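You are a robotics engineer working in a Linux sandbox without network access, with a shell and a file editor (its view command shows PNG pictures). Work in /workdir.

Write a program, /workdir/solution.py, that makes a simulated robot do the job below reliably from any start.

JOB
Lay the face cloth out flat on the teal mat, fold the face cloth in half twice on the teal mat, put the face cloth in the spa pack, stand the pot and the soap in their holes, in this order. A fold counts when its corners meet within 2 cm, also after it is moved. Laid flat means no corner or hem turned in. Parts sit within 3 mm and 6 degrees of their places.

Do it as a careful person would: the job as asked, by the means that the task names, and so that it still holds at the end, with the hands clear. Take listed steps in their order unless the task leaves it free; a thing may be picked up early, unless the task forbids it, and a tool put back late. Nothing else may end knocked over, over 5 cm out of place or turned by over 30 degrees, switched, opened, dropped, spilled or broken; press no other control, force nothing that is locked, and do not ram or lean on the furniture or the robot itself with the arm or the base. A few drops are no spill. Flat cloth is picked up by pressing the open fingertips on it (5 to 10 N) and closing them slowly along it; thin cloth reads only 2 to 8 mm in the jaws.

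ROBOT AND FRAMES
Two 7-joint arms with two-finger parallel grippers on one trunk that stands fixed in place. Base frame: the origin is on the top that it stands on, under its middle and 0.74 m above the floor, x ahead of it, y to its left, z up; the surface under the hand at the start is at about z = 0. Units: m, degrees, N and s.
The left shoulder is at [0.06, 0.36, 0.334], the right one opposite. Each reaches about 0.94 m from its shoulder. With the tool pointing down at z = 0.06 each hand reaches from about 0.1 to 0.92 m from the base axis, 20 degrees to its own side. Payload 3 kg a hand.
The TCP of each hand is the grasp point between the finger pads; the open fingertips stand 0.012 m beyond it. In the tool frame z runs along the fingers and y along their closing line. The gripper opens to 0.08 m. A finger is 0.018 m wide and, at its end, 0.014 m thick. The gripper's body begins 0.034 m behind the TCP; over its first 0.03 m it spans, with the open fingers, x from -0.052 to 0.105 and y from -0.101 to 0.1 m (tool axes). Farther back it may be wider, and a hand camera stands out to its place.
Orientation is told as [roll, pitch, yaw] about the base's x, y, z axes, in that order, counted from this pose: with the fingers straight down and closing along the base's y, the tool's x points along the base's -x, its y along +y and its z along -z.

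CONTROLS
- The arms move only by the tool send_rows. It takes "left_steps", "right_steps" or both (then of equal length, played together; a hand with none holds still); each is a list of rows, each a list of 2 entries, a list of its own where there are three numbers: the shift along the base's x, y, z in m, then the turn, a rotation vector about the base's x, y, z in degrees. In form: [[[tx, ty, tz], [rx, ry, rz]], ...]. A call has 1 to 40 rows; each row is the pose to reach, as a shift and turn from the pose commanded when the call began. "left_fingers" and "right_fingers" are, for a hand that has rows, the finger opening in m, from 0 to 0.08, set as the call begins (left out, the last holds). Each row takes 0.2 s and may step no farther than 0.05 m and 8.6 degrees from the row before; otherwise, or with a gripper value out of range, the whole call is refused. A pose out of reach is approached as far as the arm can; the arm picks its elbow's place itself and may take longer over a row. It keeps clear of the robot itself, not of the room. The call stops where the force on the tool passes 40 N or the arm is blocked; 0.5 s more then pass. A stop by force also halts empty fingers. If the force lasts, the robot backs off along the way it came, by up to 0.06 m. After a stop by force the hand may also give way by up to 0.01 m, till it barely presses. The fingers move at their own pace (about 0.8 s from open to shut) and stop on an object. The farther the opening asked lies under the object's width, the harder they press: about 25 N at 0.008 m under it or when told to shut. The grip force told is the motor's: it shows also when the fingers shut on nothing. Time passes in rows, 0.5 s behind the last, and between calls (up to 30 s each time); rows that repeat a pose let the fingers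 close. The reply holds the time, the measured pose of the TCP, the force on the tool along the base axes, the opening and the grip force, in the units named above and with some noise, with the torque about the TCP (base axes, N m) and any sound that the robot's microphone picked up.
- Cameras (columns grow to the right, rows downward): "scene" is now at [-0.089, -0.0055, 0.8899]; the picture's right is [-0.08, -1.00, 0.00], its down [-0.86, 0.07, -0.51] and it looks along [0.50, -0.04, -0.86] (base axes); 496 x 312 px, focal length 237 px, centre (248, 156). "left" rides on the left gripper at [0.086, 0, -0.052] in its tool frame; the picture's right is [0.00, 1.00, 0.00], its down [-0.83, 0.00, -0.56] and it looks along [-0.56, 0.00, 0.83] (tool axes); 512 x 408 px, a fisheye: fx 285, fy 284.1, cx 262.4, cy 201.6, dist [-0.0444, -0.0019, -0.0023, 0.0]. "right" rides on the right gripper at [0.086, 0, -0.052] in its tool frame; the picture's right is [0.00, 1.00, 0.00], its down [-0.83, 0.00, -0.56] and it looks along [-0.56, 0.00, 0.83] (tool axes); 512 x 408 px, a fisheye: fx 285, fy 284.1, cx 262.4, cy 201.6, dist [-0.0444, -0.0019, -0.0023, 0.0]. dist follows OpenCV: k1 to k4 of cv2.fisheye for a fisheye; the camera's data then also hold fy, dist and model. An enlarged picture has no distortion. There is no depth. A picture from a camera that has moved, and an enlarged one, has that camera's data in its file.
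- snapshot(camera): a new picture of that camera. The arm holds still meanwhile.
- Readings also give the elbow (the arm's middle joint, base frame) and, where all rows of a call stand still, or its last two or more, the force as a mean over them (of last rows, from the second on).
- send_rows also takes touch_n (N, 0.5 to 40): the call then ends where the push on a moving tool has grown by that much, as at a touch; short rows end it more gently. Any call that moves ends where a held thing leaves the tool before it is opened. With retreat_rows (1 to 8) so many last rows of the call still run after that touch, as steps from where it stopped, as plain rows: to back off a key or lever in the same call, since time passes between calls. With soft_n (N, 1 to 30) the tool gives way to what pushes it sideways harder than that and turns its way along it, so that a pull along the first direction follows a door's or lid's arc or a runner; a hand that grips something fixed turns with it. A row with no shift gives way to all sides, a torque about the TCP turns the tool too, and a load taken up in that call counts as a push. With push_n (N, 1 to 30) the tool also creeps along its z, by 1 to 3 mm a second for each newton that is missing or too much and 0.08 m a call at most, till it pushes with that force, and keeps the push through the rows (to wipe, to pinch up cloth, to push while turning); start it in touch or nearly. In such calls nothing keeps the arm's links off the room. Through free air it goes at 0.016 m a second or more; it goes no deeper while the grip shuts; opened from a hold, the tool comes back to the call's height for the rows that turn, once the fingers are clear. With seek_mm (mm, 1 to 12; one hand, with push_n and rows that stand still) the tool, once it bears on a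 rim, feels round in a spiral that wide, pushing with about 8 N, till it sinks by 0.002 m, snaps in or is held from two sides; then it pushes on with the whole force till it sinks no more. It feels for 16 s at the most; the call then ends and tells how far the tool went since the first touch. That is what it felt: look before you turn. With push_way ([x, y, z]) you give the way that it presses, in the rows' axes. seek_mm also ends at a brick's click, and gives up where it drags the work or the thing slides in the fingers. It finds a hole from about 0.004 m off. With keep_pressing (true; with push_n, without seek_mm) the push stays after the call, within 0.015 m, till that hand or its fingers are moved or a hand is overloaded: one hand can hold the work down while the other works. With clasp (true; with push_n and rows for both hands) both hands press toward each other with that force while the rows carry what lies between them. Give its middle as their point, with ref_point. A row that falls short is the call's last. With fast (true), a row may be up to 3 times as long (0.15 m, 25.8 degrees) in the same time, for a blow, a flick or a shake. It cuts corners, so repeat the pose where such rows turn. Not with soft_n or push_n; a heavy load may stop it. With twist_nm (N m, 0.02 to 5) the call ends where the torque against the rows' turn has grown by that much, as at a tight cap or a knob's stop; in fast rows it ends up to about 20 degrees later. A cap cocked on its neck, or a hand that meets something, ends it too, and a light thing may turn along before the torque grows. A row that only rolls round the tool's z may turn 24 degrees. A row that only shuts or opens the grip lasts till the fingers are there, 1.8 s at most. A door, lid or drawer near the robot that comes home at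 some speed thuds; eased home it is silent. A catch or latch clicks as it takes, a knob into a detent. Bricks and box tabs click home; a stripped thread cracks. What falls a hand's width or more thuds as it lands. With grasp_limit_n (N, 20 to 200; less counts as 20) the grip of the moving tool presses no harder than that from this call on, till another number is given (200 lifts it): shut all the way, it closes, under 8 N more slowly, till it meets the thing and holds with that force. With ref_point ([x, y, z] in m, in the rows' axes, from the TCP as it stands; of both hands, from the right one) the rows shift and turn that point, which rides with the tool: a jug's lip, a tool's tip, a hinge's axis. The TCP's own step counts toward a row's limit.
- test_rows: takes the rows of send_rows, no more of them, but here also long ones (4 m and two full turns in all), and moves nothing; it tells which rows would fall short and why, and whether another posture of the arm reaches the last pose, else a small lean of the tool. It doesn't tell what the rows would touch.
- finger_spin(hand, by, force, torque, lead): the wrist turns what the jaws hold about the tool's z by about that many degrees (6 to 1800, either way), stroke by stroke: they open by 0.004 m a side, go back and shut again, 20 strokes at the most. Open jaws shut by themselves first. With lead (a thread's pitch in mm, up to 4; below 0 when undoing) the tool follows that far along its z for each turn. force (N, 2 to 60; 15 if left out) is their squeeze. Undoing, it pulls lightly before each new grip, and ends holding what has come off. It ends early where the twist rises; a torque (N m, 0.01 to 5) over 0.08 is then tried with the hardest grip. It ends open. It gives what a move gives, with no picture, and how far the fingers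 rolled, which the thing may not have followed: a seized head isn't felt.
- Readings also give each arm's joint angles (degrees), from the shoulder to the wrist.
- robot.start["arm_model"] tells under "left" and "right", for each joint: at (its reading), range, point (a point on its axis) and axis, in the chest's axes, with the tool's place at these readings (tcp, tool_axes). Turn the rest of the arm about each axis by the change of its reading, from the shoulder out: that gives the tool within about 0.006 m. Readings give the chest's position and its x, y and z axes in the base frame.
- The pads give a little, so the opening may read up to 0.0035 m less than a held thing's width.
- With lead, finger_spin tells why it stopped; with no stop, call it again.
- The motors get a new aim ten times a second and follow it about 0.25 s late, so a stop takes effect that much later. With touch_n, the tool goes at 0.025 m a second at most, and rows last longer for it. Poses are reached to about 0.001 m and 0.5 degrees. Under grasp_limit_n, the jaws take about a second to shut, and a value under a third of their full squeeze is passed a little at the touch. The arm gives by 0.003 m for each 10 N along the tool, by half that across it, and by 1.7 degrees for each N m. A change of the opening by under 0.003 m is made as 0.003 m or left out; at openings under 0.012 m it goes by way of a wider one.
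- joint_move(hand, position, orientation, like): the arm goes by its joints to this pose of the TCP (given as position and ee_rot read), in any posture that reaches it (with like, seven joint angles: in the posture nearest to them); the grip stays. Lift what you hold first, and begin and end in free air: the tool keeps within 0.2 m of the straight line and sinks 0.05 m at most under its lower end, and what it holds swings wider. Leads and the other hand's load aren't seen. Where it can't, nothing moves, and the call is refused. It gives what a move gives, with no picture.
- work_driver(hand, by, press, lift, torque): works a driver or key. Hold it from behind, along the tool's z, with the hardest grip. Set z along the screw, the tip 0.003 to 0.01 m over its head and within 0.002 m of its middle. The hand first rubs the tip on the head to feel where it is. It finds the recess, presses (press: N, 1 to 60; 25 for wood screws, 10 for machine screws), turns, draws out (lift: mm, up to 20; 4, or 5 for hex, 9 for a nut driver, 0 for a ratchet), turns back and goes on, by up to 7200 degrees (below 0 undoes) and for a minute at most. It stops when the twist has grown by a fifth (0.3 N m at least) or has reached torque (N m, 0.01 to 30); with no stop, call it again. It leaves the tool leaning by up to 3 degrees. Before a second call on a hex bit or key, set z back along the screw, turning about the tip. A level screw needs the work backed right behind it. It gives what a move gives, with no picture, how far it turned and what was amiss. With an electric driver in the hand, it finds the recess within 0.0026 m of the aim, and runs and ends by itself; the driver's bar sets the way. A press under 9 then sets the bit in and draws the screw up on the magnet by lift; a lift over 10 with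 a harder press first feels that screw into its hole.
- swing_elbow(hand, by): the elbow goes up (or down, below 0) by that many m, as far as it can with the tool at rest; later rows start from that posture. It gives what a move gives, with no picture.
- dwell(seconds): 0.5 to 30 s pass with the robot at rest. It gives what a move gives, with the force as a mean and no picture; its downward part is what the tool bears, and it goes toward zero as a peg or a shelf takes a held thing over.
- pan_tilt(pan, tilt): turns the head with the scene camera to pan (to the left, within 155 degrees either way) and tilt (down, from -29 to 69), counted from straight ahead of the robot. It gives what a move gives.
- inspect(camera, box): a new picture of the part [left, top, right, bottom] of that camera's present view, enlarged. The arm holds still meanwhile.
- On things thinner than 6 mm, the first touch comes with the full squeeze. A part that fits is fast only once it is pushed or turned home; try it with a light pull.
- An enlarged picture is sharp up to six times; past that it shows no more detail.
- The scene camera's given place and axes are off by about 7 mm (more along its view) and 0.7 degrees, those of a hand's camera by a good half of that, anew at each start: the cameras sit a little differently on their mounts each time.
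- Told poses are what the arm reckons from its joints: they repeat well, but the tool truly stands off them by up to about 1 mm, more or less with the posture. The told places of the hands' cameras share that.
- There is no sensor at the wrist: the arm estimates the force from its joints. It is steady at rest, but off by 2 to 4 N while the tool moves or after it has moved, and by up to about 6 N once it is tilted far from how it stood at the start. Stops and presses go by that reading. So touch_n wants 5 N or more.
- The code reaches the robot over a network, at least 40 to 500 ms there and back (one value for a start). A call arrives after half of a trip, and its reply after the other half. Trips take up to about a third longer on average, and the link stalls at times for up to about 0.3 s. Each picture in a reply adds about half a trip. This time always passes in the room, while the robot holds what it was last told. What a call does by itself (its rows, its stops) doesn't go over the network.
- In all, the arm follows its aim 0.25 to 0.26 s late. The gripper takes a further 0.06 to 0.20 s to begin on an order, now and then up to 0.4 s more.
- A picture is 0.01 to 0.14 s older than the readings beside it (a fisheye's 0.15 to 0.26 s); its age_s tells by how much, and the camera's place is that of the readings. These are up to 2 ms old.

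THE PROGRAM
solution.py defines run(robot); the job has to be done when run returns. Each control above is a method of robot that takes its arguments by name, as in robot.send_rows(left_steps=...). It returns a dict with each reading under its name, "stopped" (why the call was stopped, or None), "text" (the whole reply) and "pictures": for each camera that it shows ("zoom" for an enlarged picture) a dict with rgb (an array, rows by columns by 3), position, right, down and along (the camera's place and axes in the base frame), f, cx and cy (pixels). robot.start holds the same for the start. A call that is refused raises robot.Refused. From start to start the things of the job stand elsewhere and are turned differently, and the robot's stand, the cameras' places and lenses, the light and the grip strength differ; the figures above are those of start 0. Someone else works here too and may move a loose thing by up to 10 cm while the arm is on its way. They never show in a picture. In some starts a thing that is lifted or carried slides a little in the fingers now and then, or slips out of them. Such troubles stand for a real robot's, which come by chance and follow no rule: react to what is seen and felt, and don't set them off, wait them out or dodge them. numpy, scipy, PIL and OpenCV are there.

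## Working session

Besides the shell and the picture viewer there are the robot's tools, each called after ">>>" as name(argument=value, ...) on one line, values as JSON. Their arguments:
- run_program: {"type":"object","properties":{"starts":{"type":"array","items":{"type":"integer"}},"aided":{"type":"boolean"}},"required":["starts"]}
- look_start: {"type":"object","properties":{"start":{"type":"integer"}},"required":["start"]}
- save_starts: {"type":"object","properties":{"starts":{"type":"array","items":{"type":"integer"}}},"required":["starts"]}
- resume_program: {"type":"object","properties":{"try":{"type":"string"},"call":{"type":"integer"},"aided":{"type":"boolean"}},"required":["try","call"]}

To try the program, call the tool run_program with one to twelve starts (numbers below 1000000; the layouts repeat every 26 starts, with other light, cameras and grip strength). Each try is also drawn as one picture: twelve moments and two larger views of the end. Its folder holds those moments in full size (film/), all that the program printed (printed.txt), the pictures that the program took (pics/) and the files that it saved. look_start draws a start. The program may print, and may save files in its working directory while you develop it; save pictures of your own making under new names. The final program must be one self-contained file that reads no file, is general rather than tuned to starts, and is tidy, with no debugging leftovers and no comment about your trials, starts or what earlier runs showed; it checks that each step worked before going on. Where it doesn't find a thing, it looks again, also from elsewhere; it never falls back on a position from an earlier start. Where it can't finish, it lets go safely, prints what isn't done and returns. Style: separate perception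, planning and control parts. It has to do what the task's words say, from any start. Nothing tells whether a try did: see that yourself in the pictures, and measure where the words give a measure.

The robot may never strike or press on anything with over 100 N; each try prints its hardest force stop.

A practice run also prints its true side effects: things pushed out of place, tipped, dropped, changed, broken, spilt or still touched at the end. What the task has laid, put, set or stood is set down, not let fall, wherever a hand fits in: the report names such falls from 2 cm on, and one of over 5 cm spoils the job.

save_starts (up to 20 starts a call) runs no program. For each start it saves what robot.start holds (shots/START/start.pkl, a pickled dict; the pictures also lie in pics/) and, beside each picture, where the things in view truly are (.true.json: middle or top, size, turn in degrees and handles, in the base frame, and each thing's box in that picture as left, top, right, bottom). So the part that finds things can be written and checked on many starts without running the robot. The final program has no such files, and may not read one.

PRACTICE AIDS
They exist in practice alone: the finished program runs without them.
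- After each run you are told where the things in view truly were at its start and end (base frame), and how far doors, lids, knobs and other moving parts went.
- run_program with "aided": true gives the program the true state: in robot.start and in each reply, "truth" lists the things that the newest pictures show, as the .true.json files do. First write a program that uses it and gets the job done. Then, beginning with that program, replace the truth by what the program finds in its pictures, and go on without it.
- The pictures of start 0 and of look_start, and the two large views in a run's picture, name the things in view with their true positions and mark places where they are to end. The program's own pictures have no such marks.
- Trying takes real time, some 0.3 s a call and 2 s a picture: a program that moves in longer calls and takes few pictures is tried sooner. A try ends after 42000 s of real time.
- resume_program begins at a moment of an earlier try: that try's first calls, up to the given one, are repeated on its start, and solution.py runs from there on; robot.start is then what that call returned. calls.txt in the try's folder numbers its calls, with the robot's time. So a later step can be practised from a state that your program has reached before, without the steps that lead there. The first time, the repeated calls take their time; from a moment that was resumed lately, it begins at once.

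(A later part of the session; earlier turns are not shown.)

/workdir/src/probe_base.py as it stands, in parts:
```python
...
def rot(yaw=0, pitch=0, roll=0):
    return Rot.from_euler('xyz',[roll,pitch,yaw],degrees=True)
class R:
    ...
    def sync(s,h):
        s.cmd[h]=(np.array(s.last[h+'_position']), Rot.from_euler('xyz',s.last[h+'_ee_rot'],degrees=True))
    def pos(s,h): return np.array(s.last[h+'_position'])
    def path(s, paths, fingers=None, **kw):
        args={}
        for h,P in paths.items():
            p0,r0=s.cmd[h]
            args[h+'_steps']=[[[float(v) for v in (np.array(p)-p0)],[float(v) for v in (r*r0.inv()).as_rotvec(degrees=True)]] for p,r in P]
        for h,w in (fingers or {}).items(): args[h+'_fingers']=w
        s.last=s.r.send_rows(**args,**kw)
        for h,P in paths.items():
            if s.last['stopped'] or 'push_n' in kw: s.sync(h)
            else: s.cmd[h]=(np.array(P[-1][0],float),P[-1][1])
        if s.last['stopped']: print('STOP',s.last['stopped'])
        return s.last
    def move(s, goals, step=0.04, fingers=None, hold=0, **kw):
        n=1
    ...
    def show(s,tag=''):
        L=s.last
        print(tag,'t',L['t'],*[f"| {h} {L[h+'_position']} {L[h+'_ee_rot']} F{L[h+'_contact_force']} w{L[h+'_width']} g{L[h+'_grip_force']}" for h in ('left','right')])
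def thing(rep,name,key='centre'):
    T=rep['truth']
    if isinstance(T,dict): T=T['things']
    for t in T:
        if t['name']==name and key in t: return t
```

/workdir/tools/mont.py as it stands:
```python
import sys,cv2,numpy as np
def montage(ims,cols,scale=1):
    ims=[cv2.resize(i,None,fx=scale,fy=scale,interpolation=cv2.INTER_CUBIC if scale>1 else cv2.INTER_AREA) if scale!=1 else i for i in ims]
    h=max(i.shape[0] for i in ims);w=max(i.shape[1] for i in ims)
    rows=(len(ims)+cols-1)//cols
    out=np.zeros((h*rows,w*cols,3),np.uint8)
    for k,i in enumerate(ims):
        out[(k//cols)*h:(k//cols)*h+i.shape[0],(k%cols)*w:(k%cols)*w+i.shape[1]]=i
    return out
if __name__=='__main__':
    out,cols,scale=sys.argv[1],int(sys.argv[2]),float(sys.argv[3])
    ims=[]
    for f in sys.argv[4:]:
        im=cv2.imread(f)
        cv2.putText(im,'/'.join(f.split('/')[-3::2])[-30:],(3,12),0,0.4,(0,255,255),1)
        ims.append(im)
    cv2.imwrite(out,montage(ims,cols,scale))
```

View /workdir/view/m.png

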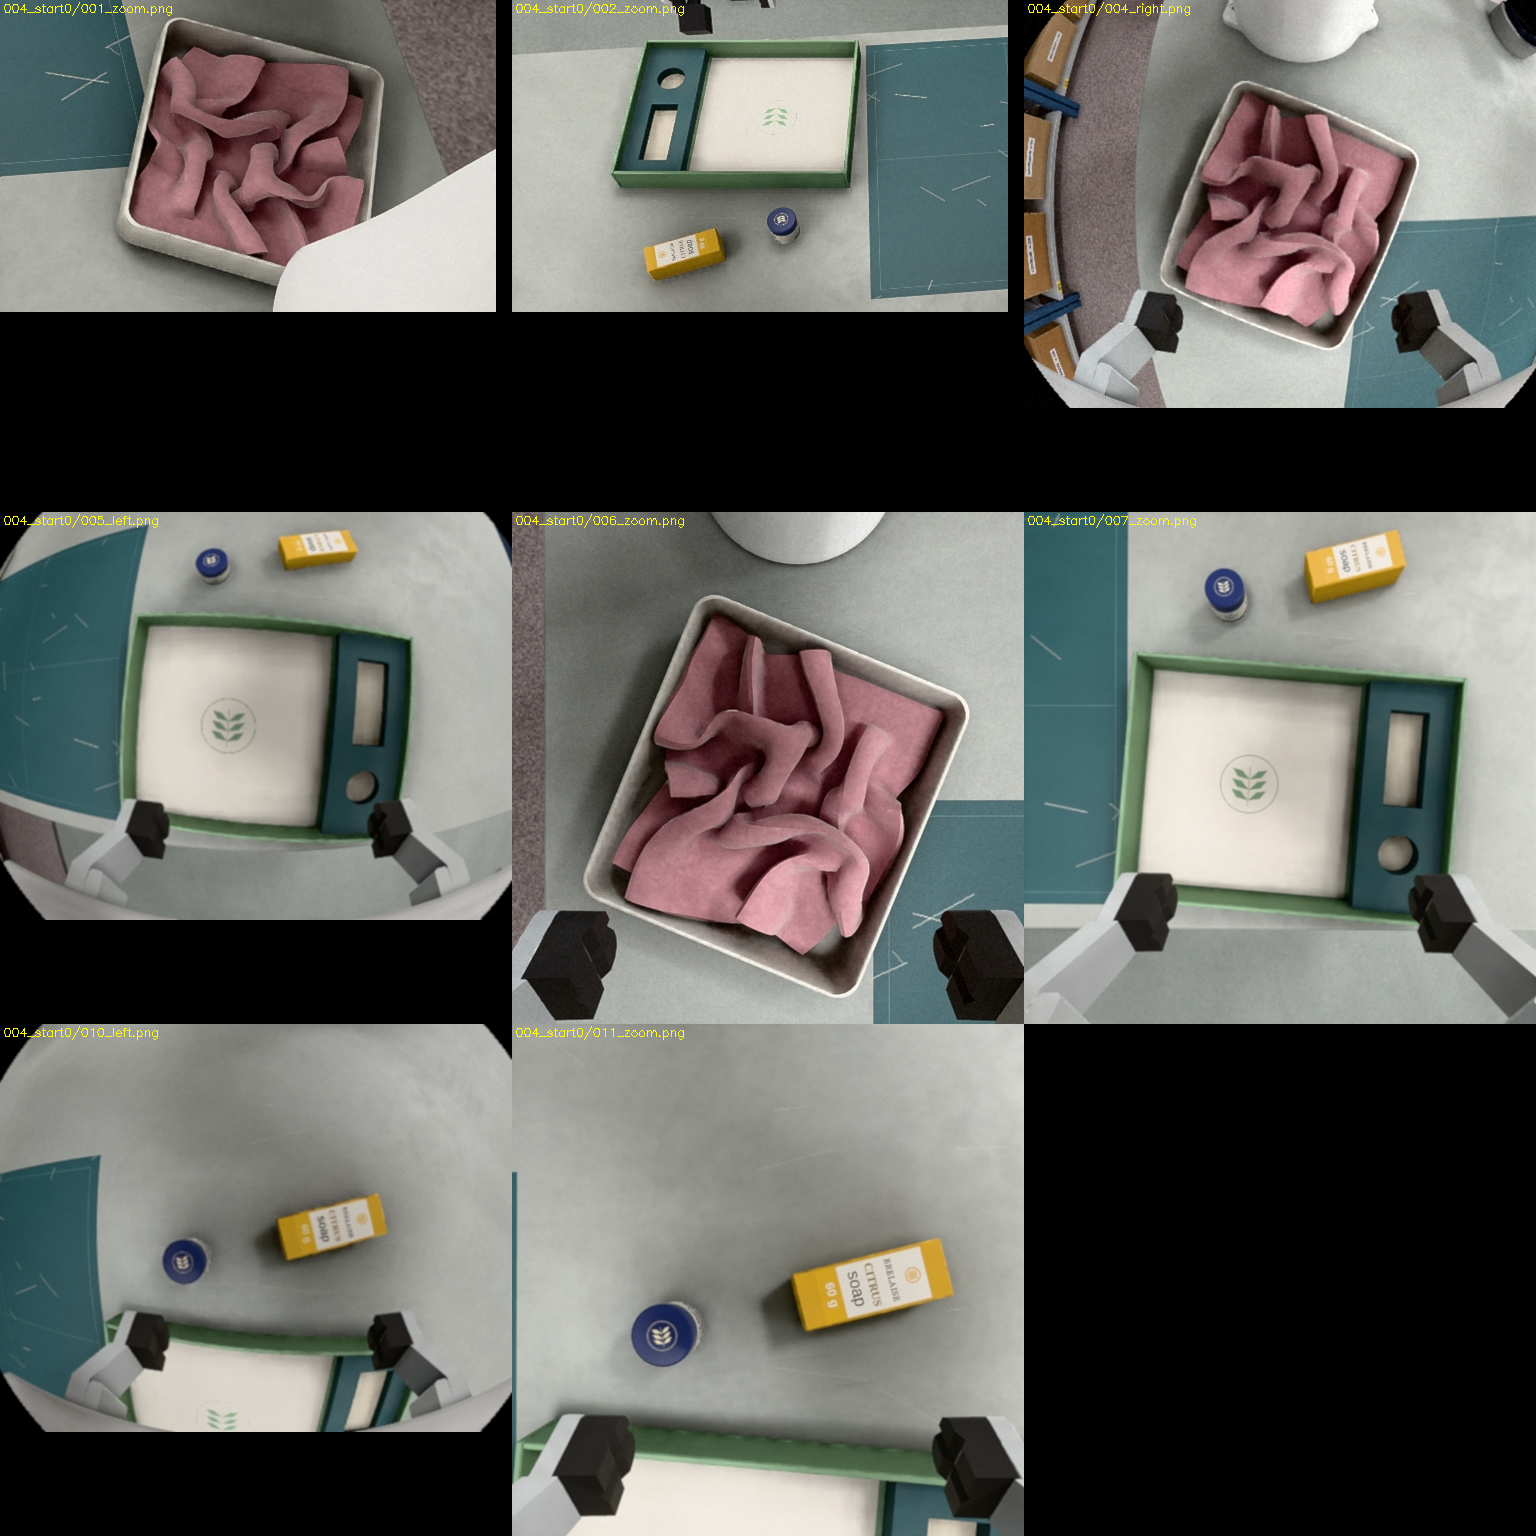

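View /workdir/runs/004_start0/film.png

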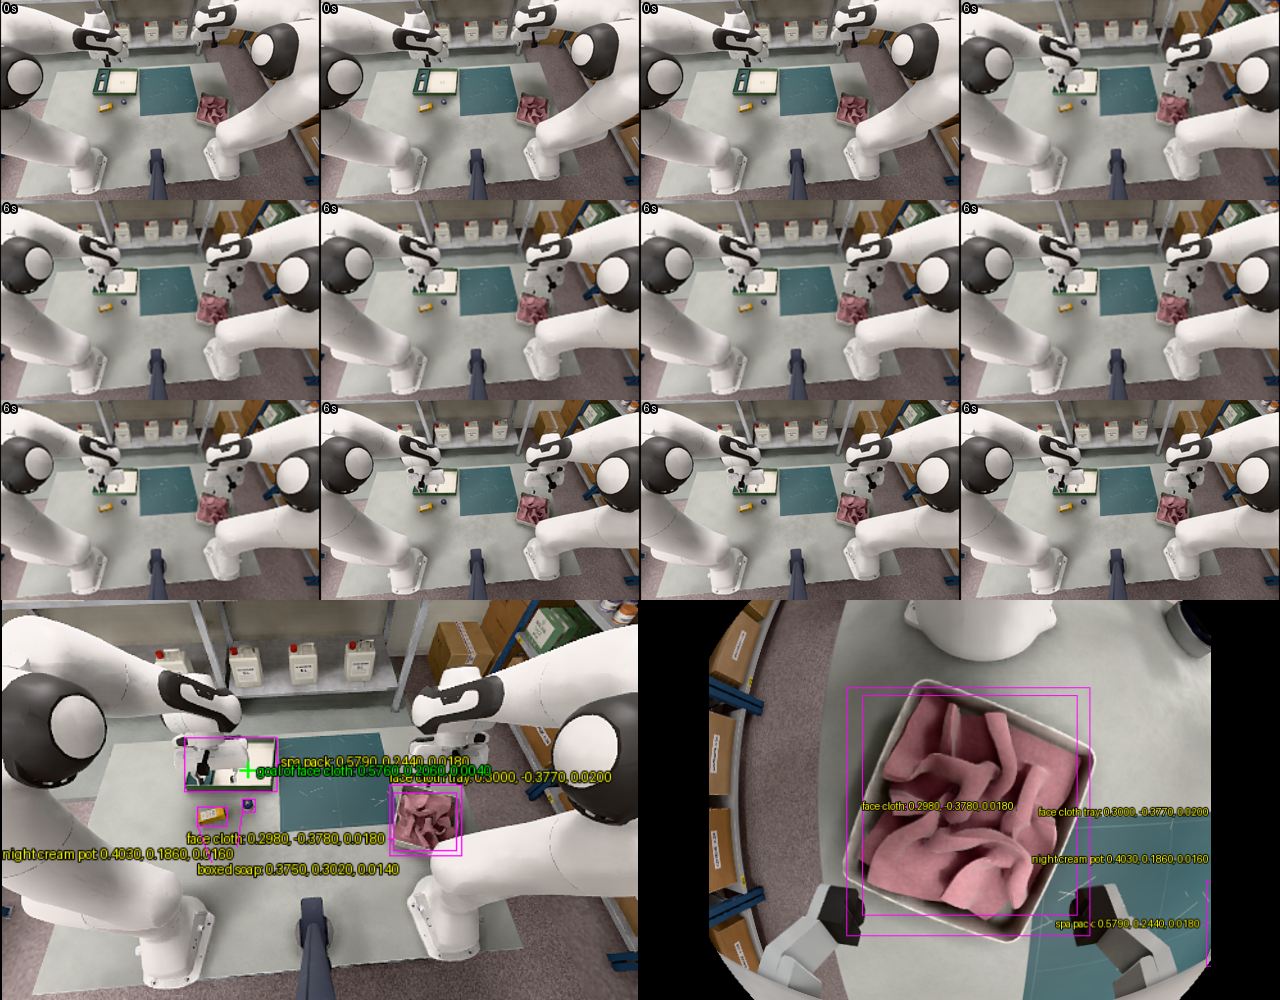

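```bash
cd /workdir; cat > src/p2.py <<'E'
def cl(r,tag=''):
    o=r.r.snapshot(camera='scene'); t=thing(o,'face cloth')
    print(tag,'cloth',t and (t['own_corners'],t['lies_open'],t['top_z']))
    return t
def run(robot):
    r=R(robot)
    t=thing(robot.start,'face cloth')
    A,B,C,D=[np.array(c) for c in t['own_corners']]
    cen=np.array(t['centre'])
    pB=B+[-0.028,0.012,0]; pC=C+[-0.028,-0.012,0]
    r.move({'right':([pB[0],pB[1]-0.05,0.2],rot(99)),'left':([pC[0],pC[1]+0.1,0.25],rot(-81))},fingers={'left':0.035,'right':0.035}); r.show()
    r.move({'right':([pB[0],pB[1],0.08],rot(99)*rot(0,15)),'left':([pC[0],pC[1],0.08],rot(-81)*rot(0,15))}); r.show()
    robot.snapshot(camera='left');robot.snapshot(camera='right');robot.snapshot(camera='scene')
    r.move({'right':([pB[0],pB[1],0.035],None),'left':([pC[0],pC[1],0.035],None)}); r.show()
    r.move({'right':([pB[0],pB[1],0.01],None)},step=0.004,touch_n=6); r.show()
    r.move({'left':([pC[0],pC[1],0.01],None)},step=0.004,touch_n=6); r.show()
    robot.snapshot(camera='left');robot.snapshot(camera='right')
    r.move({'right':(None,None),'left':(None,None)},hold=5,push_n=7,fingers={'left':0,'right':0}); r.show()
    robot.snapshot(camera='left');robot.snapshot(camera='right')
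    r.move({'right':([pB[0],pB[1],0.08],None),'left':([pC[0],pC[1],0.08],None)},step=0.02); r.show()
    robot.snapshot(camera='left');robot.snapshot(camera='right')
    r.move({'right':([pB[0],pB[1]-0.03,0.38],None),'left':([pC[0],pC[1]+0.05,0.38],None)},step=0.03); r.show()
    cl(r)
    r.move({'right':([0.4,-0.13,0.38],rot(90)),'left':([0.4,0.13,0.38],rot(-90))},step=0.03); r.show()
    cl(r)
    robot.inspect(camera='scene',box=[150,50,350,250])
    robot.snapshot(camera='left');robot.snapshot(camera='right')
E
cat src/probe_base.py src/p2.py > solution.py
```

```text
(no output)
```

>>> run_program(starts=[1], aided=true)

```text
start 1: the program ran to its end; ended at 27 s after 23 calls; force stops 0; side effects: none; picture: runs/005_start1/film.png
truly, at the start (base frame, m): face cloth middle [0.292, -0.282, 0.018], its own corners [[0.208, -0.384, 0.016], [0.396, -0.355, 0.007], [0.381, -0.204, 0.007], [0.181, -0.207, 0.011]], 40% lying open; teal mat top [0.5, -0.01, 0.0], turned 90.0 degrees; spa pack top [0.567, 0.307, 0.004], turned 90.0 degrees; spa pack middle [0.567, 0.345, 0.018], turned 90.0 degrees; night cream pot middle [0.375, 0.287, 0.016], turned 88.0 degrees; boxed soap middle [0.387, 0.362, 0.014], turned 117.0 degrees
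truly, at the end (base frame, m): face cloth middle [0.292, -0.282, 0.018], its own corners [[0.208, -0.384, 0.016], [0.396, -0.355, 0.007], [0.381, -0.204, 0.007], [0.181, -0.207, 0.011]], 40% lying open; teal mat top [0.5, -0.01, 0.0], turned 90.0 degrees; spa pack top [0.567, 0.307, 0.004], turned 90.0 degrees; spa pack middle [0.567, 0.345, 0.018], turned 90.0 degrees; night cream pot middle [0.375, 0.287, 0.016], turned 88.0 degrees; boxed soap middle [0.387, 0.362, 0.014], turned 117.0 degrees; face cloth tray middle [0.292, -0.28, 0.02], turned 99.0 degrees
 t 4.0 | left [0.3537, -0.1147, 0.2496] [-0.1, -0.1, -80.9] F[1.6, -0.9, -1.3] w0.0352 g0.1 | right [0.3677, -0.3923, 0.1998] [-0.1, -0.2, 99.0] F[1.9, -0.9, -0.3] w0.0352 g0.0
 t 5.5 | left [0.3532, -0.1829, 0.1339] [-0.1, 10.0, -80.8] F[0.5, -0.9, 0.9] w0.0352 g0.1 | right [0.3681, -0.356, 0.1123] [-0.1, 11.0, 99.1] F[0.4, -2.3, 0.2] w0.0352 g0.3
 t 8.4 | left [0.3525, -0.184, 0.1267] [0.0, 10.4, -80.8] F[1.3, -2.6, 1.3] w0.0352 g0.0 | right [0.3682, -0.3564, 0.0898] [-0.1, 10.9, 99.1] F[0.3, -1.3, 0.8] w0.0352 g0.1
 t 10.6 | left [0.3526, -0.1839, 0.1267] [0.0, 10.4, -80.8] F[1.3, -2.6, 1.3] w0.0352 g0.1 | right [0.3686, -0.3562, 0.0644] [-0.1, 10.9, 99.1] F[0.1, -1.3, 2.3] w0.0352 g0.1
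 t 12.7 | left [0.3524, -0.1845, 0.1028] [0.0, 10.4, -80.8] F[0.6, -0.7, -1.0] w0.0352 g0.0 | right [0.3684, -0.3562, 0.0642] [-0.1, 10.9, 99.1] F[0.9, -1.0, 2.5] w0.0352 g0.1
 t 15.8 | left [0.3523, -0.1814, 0.0857] [0.0, 10.4, -80.8] F[1.3, -2.0, -1.9] w0.0 g19.1 | right [0.3685, -0.3572, 0.0604] [-0.1, 10.9, 99.1] F[0.8, 0.9, 2.3] w0.0 g18.9
 t 17.5 | left [0.3519, -0.1842, 0.0847] [0.0, 10.4, -80.8] F[1.3, -2.2, -1.6] w0.0 g19.5 | right [0.3684, -0.3572, 0.0604] [-0.1, 10.9, 99.1] F[0.9, 0.7, 2.7] w0.0 g19.3
 t 21.3 | left [0.3521, -0.1339, 0.3858] [0.0, 10.1, -80.9] F[1.9, -1.2, 0.1] w0.0 g19.1 | right [0.368, -0.387, 0.3604] [-0.2, 10.8, 99.2] F[0.4, -0.2, -0.4] w0.0 g19.1
 cloth ([[0.208, -0.384, 0.016], [0.396, -0.355, 0.007], [0.381, -0.204, 0.007], [0.181, -0.207, 0.011]], 0.4, 0.048)
 t 25.2 | left [0.3992, 0.162, 0.3852] [-0.1, -0.3, -90.1] F[2.2, -2.1, -1.7] w0.0 g18.7 | right [0.4004, -0.1444, 0.3599] [0.1, 0.0, 90.0] F[0.3, -3.5, -0.2] w0.0 g18.5
 cloth ([[0.208, -0.384, 0.016], [0.396, -0.355, 0.007], [0.381, -0.204, 0.007], [0.181, -0.207, 0.011]], 0.4, 0.048)
```

```bash
cd /workdir; D=$(ls -d runs/* | tail -1); cat $D/printed.txt; cat $D/calls.txt; python3 tools/mont.py view/m.png 4 0.75 $(ls $D/pics/*.png | grep -v 000_)
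```

```text
 t 4.0 | left [0.3537, -0.1147, 0.2496] [-0.1, -0.1, -80.9] F[1.6, -0.9, -1.3] w0.0352 g0.1 | right [0.3677, -0.3923, 0.1998] [-0.1, -0.2, 99.0] F[1.9, -0.9, -0.3] w0.0352 g0.0
 t 5.5 | left [0.3532, -0.1829, 0.1339] [-0.1, 10.0, -80.8] F[0.5, -0.9, 0.9] w0.0352 g0.1 | right [0.3681, -0.356, 0.1123] [-0.1, 11.0, 99.1] F[0.4, -2.3, 0.2] w0.0352 g0.3
 t 8.4 | left [0.3525, -0.184, 0.1267] [0.0, 10.4, -80.8] F[1.3, -2.6, 1.3] w0.0352 g0.0 | right [0.3682, -0.3564, 0.0898] [-0.1, 10.9, 99.1] F[0.3, -1.3, 0.8] w0.0352 g0.1
 t 10.6 | left [0.3526, -0.1839, 0.1267] [0.0, 10.4, -80.8] F[1.3, -2.6, 1.3] w0.0352 g0.1 | right [0.3686, -0.3562, 0.0644] [-0.1, 10.9, 99.1] F[0.1, -1.3, 2.3] w0.0352 g0.1
 t 12.7 | left [0.3524, -0.1845, 0.1028] [0.0, 10.4, -80.8] F[0.6, -0.7, -1.0] w0.0352 g0.0 | right [0.3684, -0.3562, 0.0642] [-0.1, 10.9, 99.1] F[0.9, -1.0, 2.5] w0.0352 g0.1
 t 15.8 | left [0.3523, -0.1814, 0.0857] [0.0, 10.4, -80.8] F[1.3, -2.0, -1.9] w0.0 g19.1 | right [0.3685, -0.3572, 0.0604] [-0.1, 10.9, 99.1] F[0.8, 0.9, 2.3] w0.0 g18.9
 t 17.5 | left [0.3519, -0.1842, 0.0847] [0.0, 10.4, -80.8] F[1.3, -2.2, -1.6] w0.0 g19.5 | right [0.3684, -0.3572, 0.0604] [-0.1, 10.9, 99.1] F[0.9, 0.7, 2.7] w0.0 g19.3
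 t 21.3 | left [0.3521, -0.1339, 0.3858] [0.0, 10.1, -80.9] F[1.9, -1.2, 0.1] w0.0 g19.1 | right [0.368, -0.387, 0.3604] [-0.2, 10.8, 99.2] F[0.4, -0.2, -0.4] w0.0 g19.1
 cloth ([[0.208, -0.384, 0.016], [0.396, -0.355, 0.007], [0.381, -0.204, 0.007], [0.181, -0.207, 0.011]], 0.4, 0.048)
 t 25.2 | left [0.3992, 0.162, 0.3852] [-0.1, -0.3, -90.1] F[2.2, -2.1, -1.7] w0.0 g18.7 | right [0.4004, -0.1444, 0.3599] [0.1, 0.0, 90.0] F[0.3, -3.5, -0.2] w0.0 g18.5
 cloth ([[0.208, -0.384, 0.016], [0.396, -0.355, 0.007], [0.381, -0.204, 0.007], [0.181, -0.207, 0.011]], 0.4, 0.048)
1 4.0 s send_rows
2 5.5 s send_rows
3 5.8 s snapshot
4 6.2 s snapshot
5 6.6 s snapshot
6 8.4 s send_rows
7 10.6 s send_rows
8 12.7 s send_rows
9 12.9 s snapshot
10 13.3 s snapshot
11 15.8 s send_rows
12 16.1 s snapshot
13 16.4 s snapshot
14 17.5 s send_rows
15 17.8 s snapshot
16 18.2 s snapshot
17 21.3 s send_rows
18 21.5 s snapshot
19 25.2 s send_rows
20 25.4 s snapshot
21 25.8 s inspect
22 26.2 s snapshot
23 26.6 s snapshot
```

View /workdir/view/m.png

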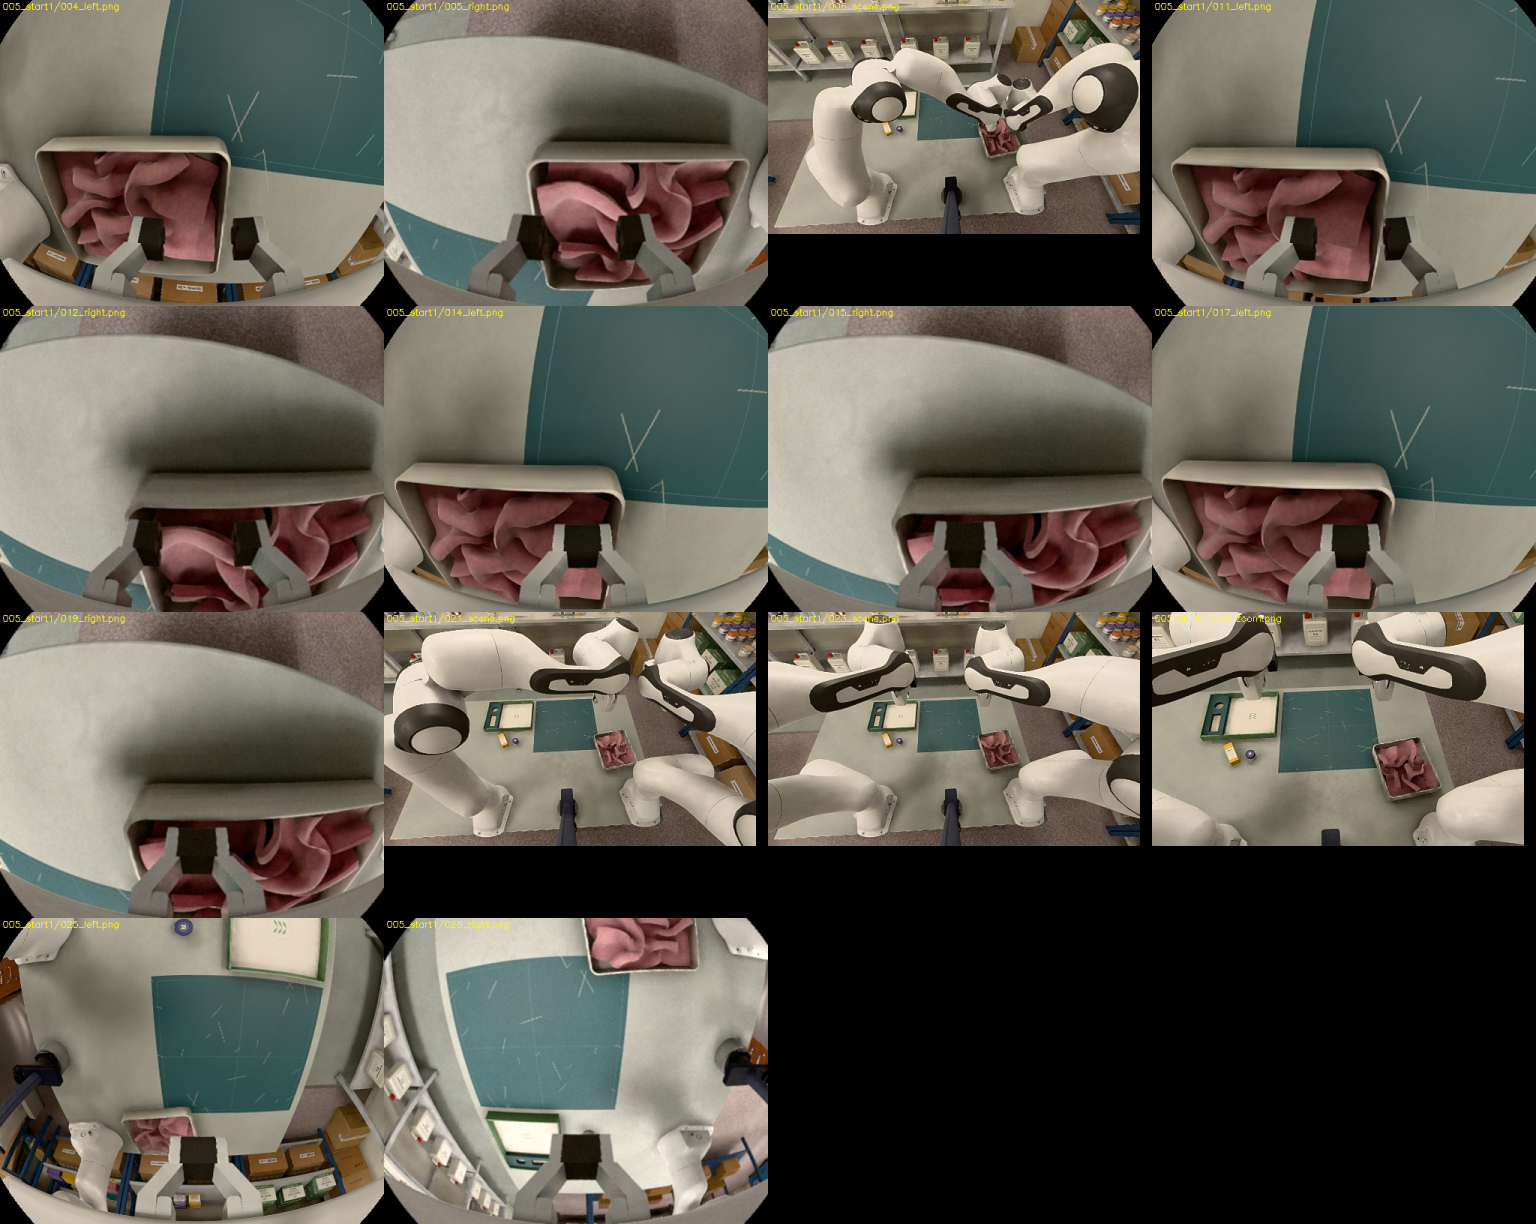

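```bash
cd /workdir; python3 - <<'E'
s=open('src/probe_base.py').read()
s=s.replace("""            if s.last['stopped'] or 'push_n' in kw: s.sync(h)
""","""            if s.last['stopped'] or 'push_n' in kw or np.linalg.norm(s.pos(h)-P[-1][0])>0.005: s.sync(h)
""")
s=s.replace("""        return s.last
""","""        for l in s.last['text'].split('\\n'):
            if not l.startswith(('t:','left_','right_','left j','right j','chest','head','truth')): print('   TXT',l[:300])
        return s.last
""",1)
s+='''
def cl(r,tag=''):
    o=r.r.snapshot(camera='scene'); t=thing(o,'face cloth')
    print(tag,'cloth',t and (t['own_corners'],t['lies_open'],t['top_z']))
    return t
'''
open('src/probe_base.py','w').write(s)
E
cat > src/p2.py <<'E'
def run(robot):
    r=R(robot)
    t=thing(robot.start,'face cloth')
    A,B,C,D=[np.array(c) for c in t['own_corners']]
    cen=np.array(t['centre'])
    u=(cen-D)[:2]; u/=np.linalg.norm(u)
    u=(cen-B)[:2]; u/=np.linalg.norm(u)
    p=B[:2]+u*0.028
    yaw=np.degrees(np.arctan2(u[1],u[0]))-180
    print(yaw)
    r.move({'right':([*p,0.2],rot(yaw)),'left':([0.45,0.1,0.12],rot(-90)*rot(0,-10))},fingers={'right':0.03}); r.show()
    r.move({'right':([*p,0.05],None)}); r.show()
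    robot.snapshot(camera='right')
    r.move({'right':([*p,0.008],None)},step=0.004,touch_n=6); r.show()
    robot.snapshot(camera='right')
    r.move({'right':(None,None)},hold=5,push_n=7,fingers={'right':0}); r.show()
    robot.snapshot(camera='right')
    r.move({'right':([*p,0.08],None)},step=0.02); r.show()
    robot.snapshot(camera='right'); robot.snapshot(camera='left')
    cl(r)
    r.move({'right':([*p,0.45],None)},step=0.03); r.show()
    robot.snapshot(camera='right'); robot.snapshot(camera='left')
    cl(r)
    r.move({'right':([0.5,-0.1,0.45],None),'left':([0.45,0.2,0.2],rot(-90)*rot(0,-55))},step=0.03); r.show()
    cl(r)
    robot.snapshot(camera='right'); robot.snapshot(camera='left')
E
cat src/probe_base.py src/p2.py > solution.py
cat > tools/last.sh <<'E'
#!/bin/bash
cd /workdir; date; D=${1:-$(ls -d runs/* | tail -1)}; echo $D; tail -1 $D/calls.txt
python3 tools/mont.py view/m.png ${COLS:-4} ${SC:-0.75} $(ls $D/pics/*.png | grep -v 000_)
E
chmod +x tools/last.sh
```

```text
(no output)
```

>>> run_program(starts=[1], aided=true)

```text
start 1: the program ran to its end; ended at 22 s after 19 calls; force stops 0; side effects: none; picture: runs/006_start1/film.png
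truly, at the start (base frame, m): face cloth middle [0.292, -0.282, 0.018], its own corners [[0.208, -0.384, 0.016], [0.396, -0.355, 0.007], [0.381, -0.204, 0.007], [0.181, -0.207, 0.011]], 40% lying open; teal mat top [0.5, -0.01, 0.0], turned 90.0 degrees; spa pack top [0.567, 0.307, 0.004], turned 90.0 degrees; spa pack middle [0.567, 0.345, 0.018], turned 90.0 degrees; night cream pot middle [0.375, 0.287, 0.016], turned 88.0 degrees; boxed soap middle [0.387, 0.362, 0.014], turned 117.0 degrees
truly, at the end (base frame, m): face cloth middle [0.295, -0.277, 0.018], its own corners [[0.214, -0.381, 0.016], [0.4, -0.348, 0.007], [0.382, -0.198, 0.007], [0.182, -0.205, 0.011]], 40% lying open; teal mat top [0.5, -0.01, 0.0], turned 90.0 degrees; spa pack top [0.567, 0.307, 0.004], turned 90.0 degrees; spa pack middle [0.567, 0.345, 0.018], turned 90.0 degrees; night cream pot middle [0.375, 0.287, 0.016], turned 88.0 degrees; boxed soap middle [0.387, 0.362, 0.014], turned 117.0 degrees
-35.06590252964341
 t 3.8 | left [0.4503, 0.1007, 0.1197] [0.2, -10.2, -90.0] F[0.7, -1.6, 0.0] w0.08 g0.1 | right [0.3729, -0.3385, 0.1998] [-0.2, -0.1, -35.0] F[2.4, -0.8, -0.5] w0.0301 g0.0
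 t 5.3 | left [0.4501, 0.101, 0.1199] [0.2, -10.2, -90.0] F[0.5, -1.8, -0.1] w0.08 g0.0 | right [0.372, -0.3388, 0.0517] [-0.4, 0.0, -35.2] F[-4.3, 1.0, 6.3] w0.0304 g0.3
STOP stopped in row 2 (right hand): the force on the tool changed by as much as was asked; the commanded pose now lies on the row's line, as far along as the tool got
   TXT stopped in row 2 (right hand): the force on the tool changed by as much as was asked; the commanded pose now lies on the row's line, as far along as the tool got
 t 6.9 | left [0.4502, 0.1011, 0.1198] [0.2, -10.2, -90.0] F[0.4, -1.5, -0.1] w0.08 g0.1 | right [0.3725, -0.3391, 0.052] [-0.3, -0.2, -35.1] F[0.1, 2.2, 6.4] w0.0298 g0.1
 t 9.7 | left [0.4502, 0.101, 0.1198] [0.2, -10.2, -90.0] F[0.4, -1.5, -0.2] w0.08 g0.2 | right [0.3729, -0.3389, 0.0457] [0.0, 0.1, -35.2] F[1.8, -1.1, 1.0] w0.0 g20.4
 t 11.2 | left [0.4502, 0.101, 0.1198] [0.1, -10.2, -90.0] F[0.4, -1.5, -0.1] w0.08 g0.1 | right [0.3733, -0.3389, 0.0807] [0.1, 0.1, -35.2] F[0.6, -1.1, -1.5] w0.0 g19.5
 cloth ([[0.214, -0.381, 0.016], [0.4, -0.348, 0.007], [0.382, -0.198, 0.007], [0.182, -0.205, 0.011]], 0.4, 0.048)
 t 15.7 | left [0.4502, 0.101, 0.1198] [0.1, -10.2, -90.0] F[0.5, -1.7, -0.3] w0.08 g0.0 | right [0.3728, -0.3386, 0.4508] [0.1, 0.1, -35.1] F[0.1, -0.5, -1.1] w0.0 g19.9
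 cloth ([[0.214, -0.381, 0.016], [0.4, -0.348, 0.007], [0.382, -0.198, 0.007], [0.182, -0.205, 0.011]], 0.4, 0.048)
 t 20.4 | left [0.4498, 0.1994, 0.1998] [0.6, -55.1, -90.3] F[-1.5, -2.9, -1.2] w0.08 g0.0 | right [0.5001, -0.1005, 0.4499] [0.1, 0.1, -35.1] F[-0.1, -0.7, 0.6] w0.0 g20.3
 cloth ([[0.214, -0.381, 0.016], [0.4, -0.348, 0.007], [0.382, -0.198, 0.007], [0.182, -0.205, 0.011]], 0.4, 0.048)
```

```bash
cd /workdir; tools/last.sh; head -8 runs/006*/printed.txt
```

```text
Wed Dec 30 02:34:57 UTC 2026
runs/006_start1
19 21.5 s snapshot
-35.06590252964341
 t 3.8 | left [0.4503, 0.1007, 0.1197] [0.2, -10.2, -90.0] F[0.7, -1.6, 0.0] w0.08 g0.1 | right [0.3729, -0.3385, 0.1998] [-0.2, -0.1, -35.0] F[2.4, -0.8, -0.5] w0.0301 g0.0
 t 5.3 | left [0.4501, 0.101, 0.1199] [0.2, -10.2, -90.0] F[0.5, -1.8, -0.1] w0.08 g0.0 | right [0.372, -0.3388, 0.0517] [-0.4, 0.0, -35.2] F[-4.3, 1.0, 6.3] w0.0304 g0.3
STOP stopped in row 2 (right hand): the force on the tool changed by as much as was asked; the commanded pose now lies on the row's line, as far along as the tool got
   TXT stopped in row 2 (right hand): the force on the tool changed by as much as was asked; the commanded pose now lies on the row's line, as far along as the tool got
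 t 6.9 | left [0.4502, 0.1011, 0.1198] [0.2, -10.2, -90.0] F[0.4, -1.5, -0.1] w0.08 g0.1 | right [0.3725, -0.3391, 0.052] [-0.3, -0.2, -35.1] F[0.1, 2.2, 6.4] w0.0298 g0.1
 t 9.7 | left [0.4502, 0.101, 0.1198] [0.2, -10.2, -90.0] F[0.4, -1.5, -0.2] w0.08 g0.2 | right [0.3729, -0.3389, 0.0457] [0.0, 0.1, -35.2] F[1.8, -1.1, 1.0] w0.0 g20.4
 t 11.2 | left [0.4502, 0.101, 0.1198] [0.1, -10.2, -90.0] F[0.4, -1.5, -0.1] w0.08 g0.1 | right [0.3733, -0.3389, 0.0807] [0.1, 0.1, -35.2] F[0.6, -1.1, -1.5] w0.0 g19.5
```

View /workdir/view/m.png

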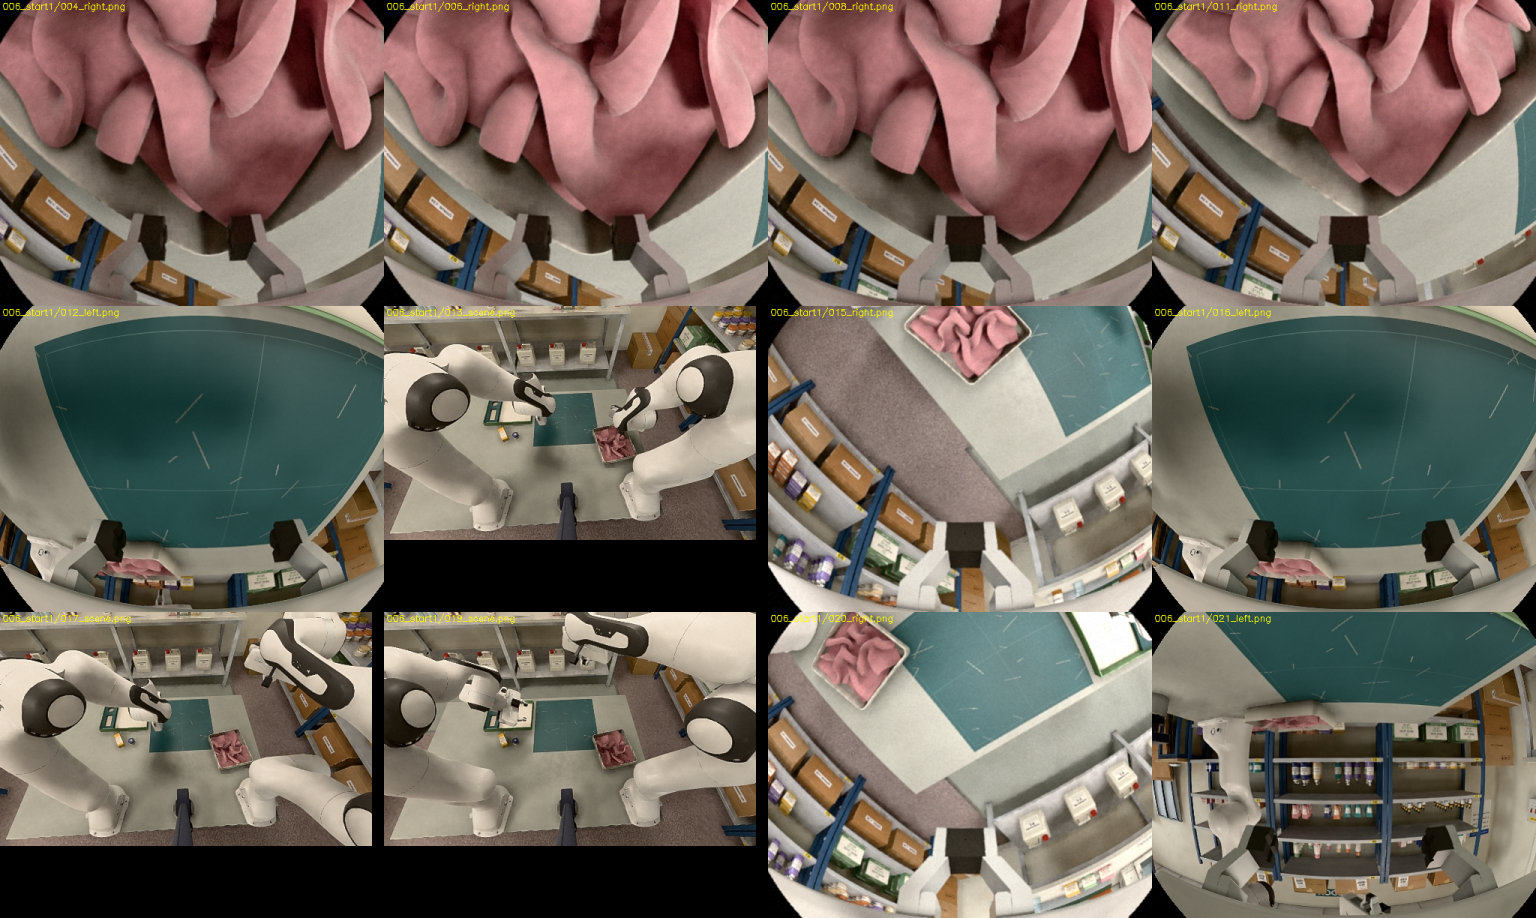

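```bash
cd /workdir; cat > src/p2.py <<'E'
def run(robot):
    import time,os; T0=time.time(); print(os.getcwd(), T0)
    r=R(robot)
    t=thing(robot.start,'face cloth')
    A,B,C,D=[np.array(c) for c in t['own_corners']]
    cen=np.array(t['centre'])
    tr=thing(robot.start,'face cloth tray')
    ty=tr['yaw']; tc=np.array(tr['centre'][:2])
    v=np.array([np.cos(np.radians(ty)),np.sin(np.radians(ty))]); u=np.array([v[1],-v[0]])
    P=lambda a,b: tc+a*u+b*v
    if abs(ty-83)<1.5:   # start 8: one hand
        p=P(0.055,0.05)
        r.move({'right':([*p,0.2],rot(ty)),'left':([0.45,0.2,0.2],rot(-90)*rot(0,-55))},fingers={'right':0.03}); r.show()
        r.move({'right':([*p,0.06],None)}); r.show()
        r.move({'right':([*p,0.008],None)},step=0.004,touch_n=6); r.show()
        robot.snapshot(camera='right')
        r.move({'right':(None,None)},hold=5,push_n=7,fingers={'right':0}); r.show()
        r.move({'right':([*p,0.1],None)},step=0.02); r.show()
        robot.snapshot(camera='right'); cl(r)
        r.move({'right':([*p,0.48],None)},step=0.03); r.show()
        r.move({'right':([0.5,-0.1,0.48],None)},step=0.03); r.show()
        cl(r); robot.snapshot(camera='left')
    else:
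        pl=P(0.055,0.055); pr=P(0.055,-0.073)
        r.move({'right':([*pr,0.2],rot(ty)),'left':([*(pl+v*0.1),0.2],rot(ty-180))},fingers={'left':0.03,'right':0.03}); r.show()
        r.move({'right':([*pr,0.06],None),'left':([*pl,0.06],None)}); r.show()
        r.move({'right':([*pr,0.008],None)},step=0.004,touch_n=6); r.show()
        r.move({'left':([*pl,0.008],None)},step=0.004,touch_n=6); r.show()
        robot.snapshot(camera='left');robot.snapshot(camera='right')
        r.move({'right':(None,None),'left':(None,None)},hold=5,push_n=7,fingers={'left':0,'right':0}); r.show()
        r.move({'right':([*pr,0.1],None),'left':([*pl,0.1],None)},step=0.02); r.show()
        robot.snapshot(camera='left');robot.snapshot(camera='right');cl(r)
        r.move({'right':([*(pr-0.03*v),0.38],None),'left':([*(pl+0.03*v),0.38],None)},step=0.03); r.show()
        r.move({'right':([0.4,-0.11,0.38],rot(90)),'left':([0.4,0.11,0.38],rot(-90))},step=0.03); r.show()
        cl(r)
    print('real',time.time()-T0)
E
cat src/probe_base.py src/p2.py > solution.py
```

```text
(no output)
```

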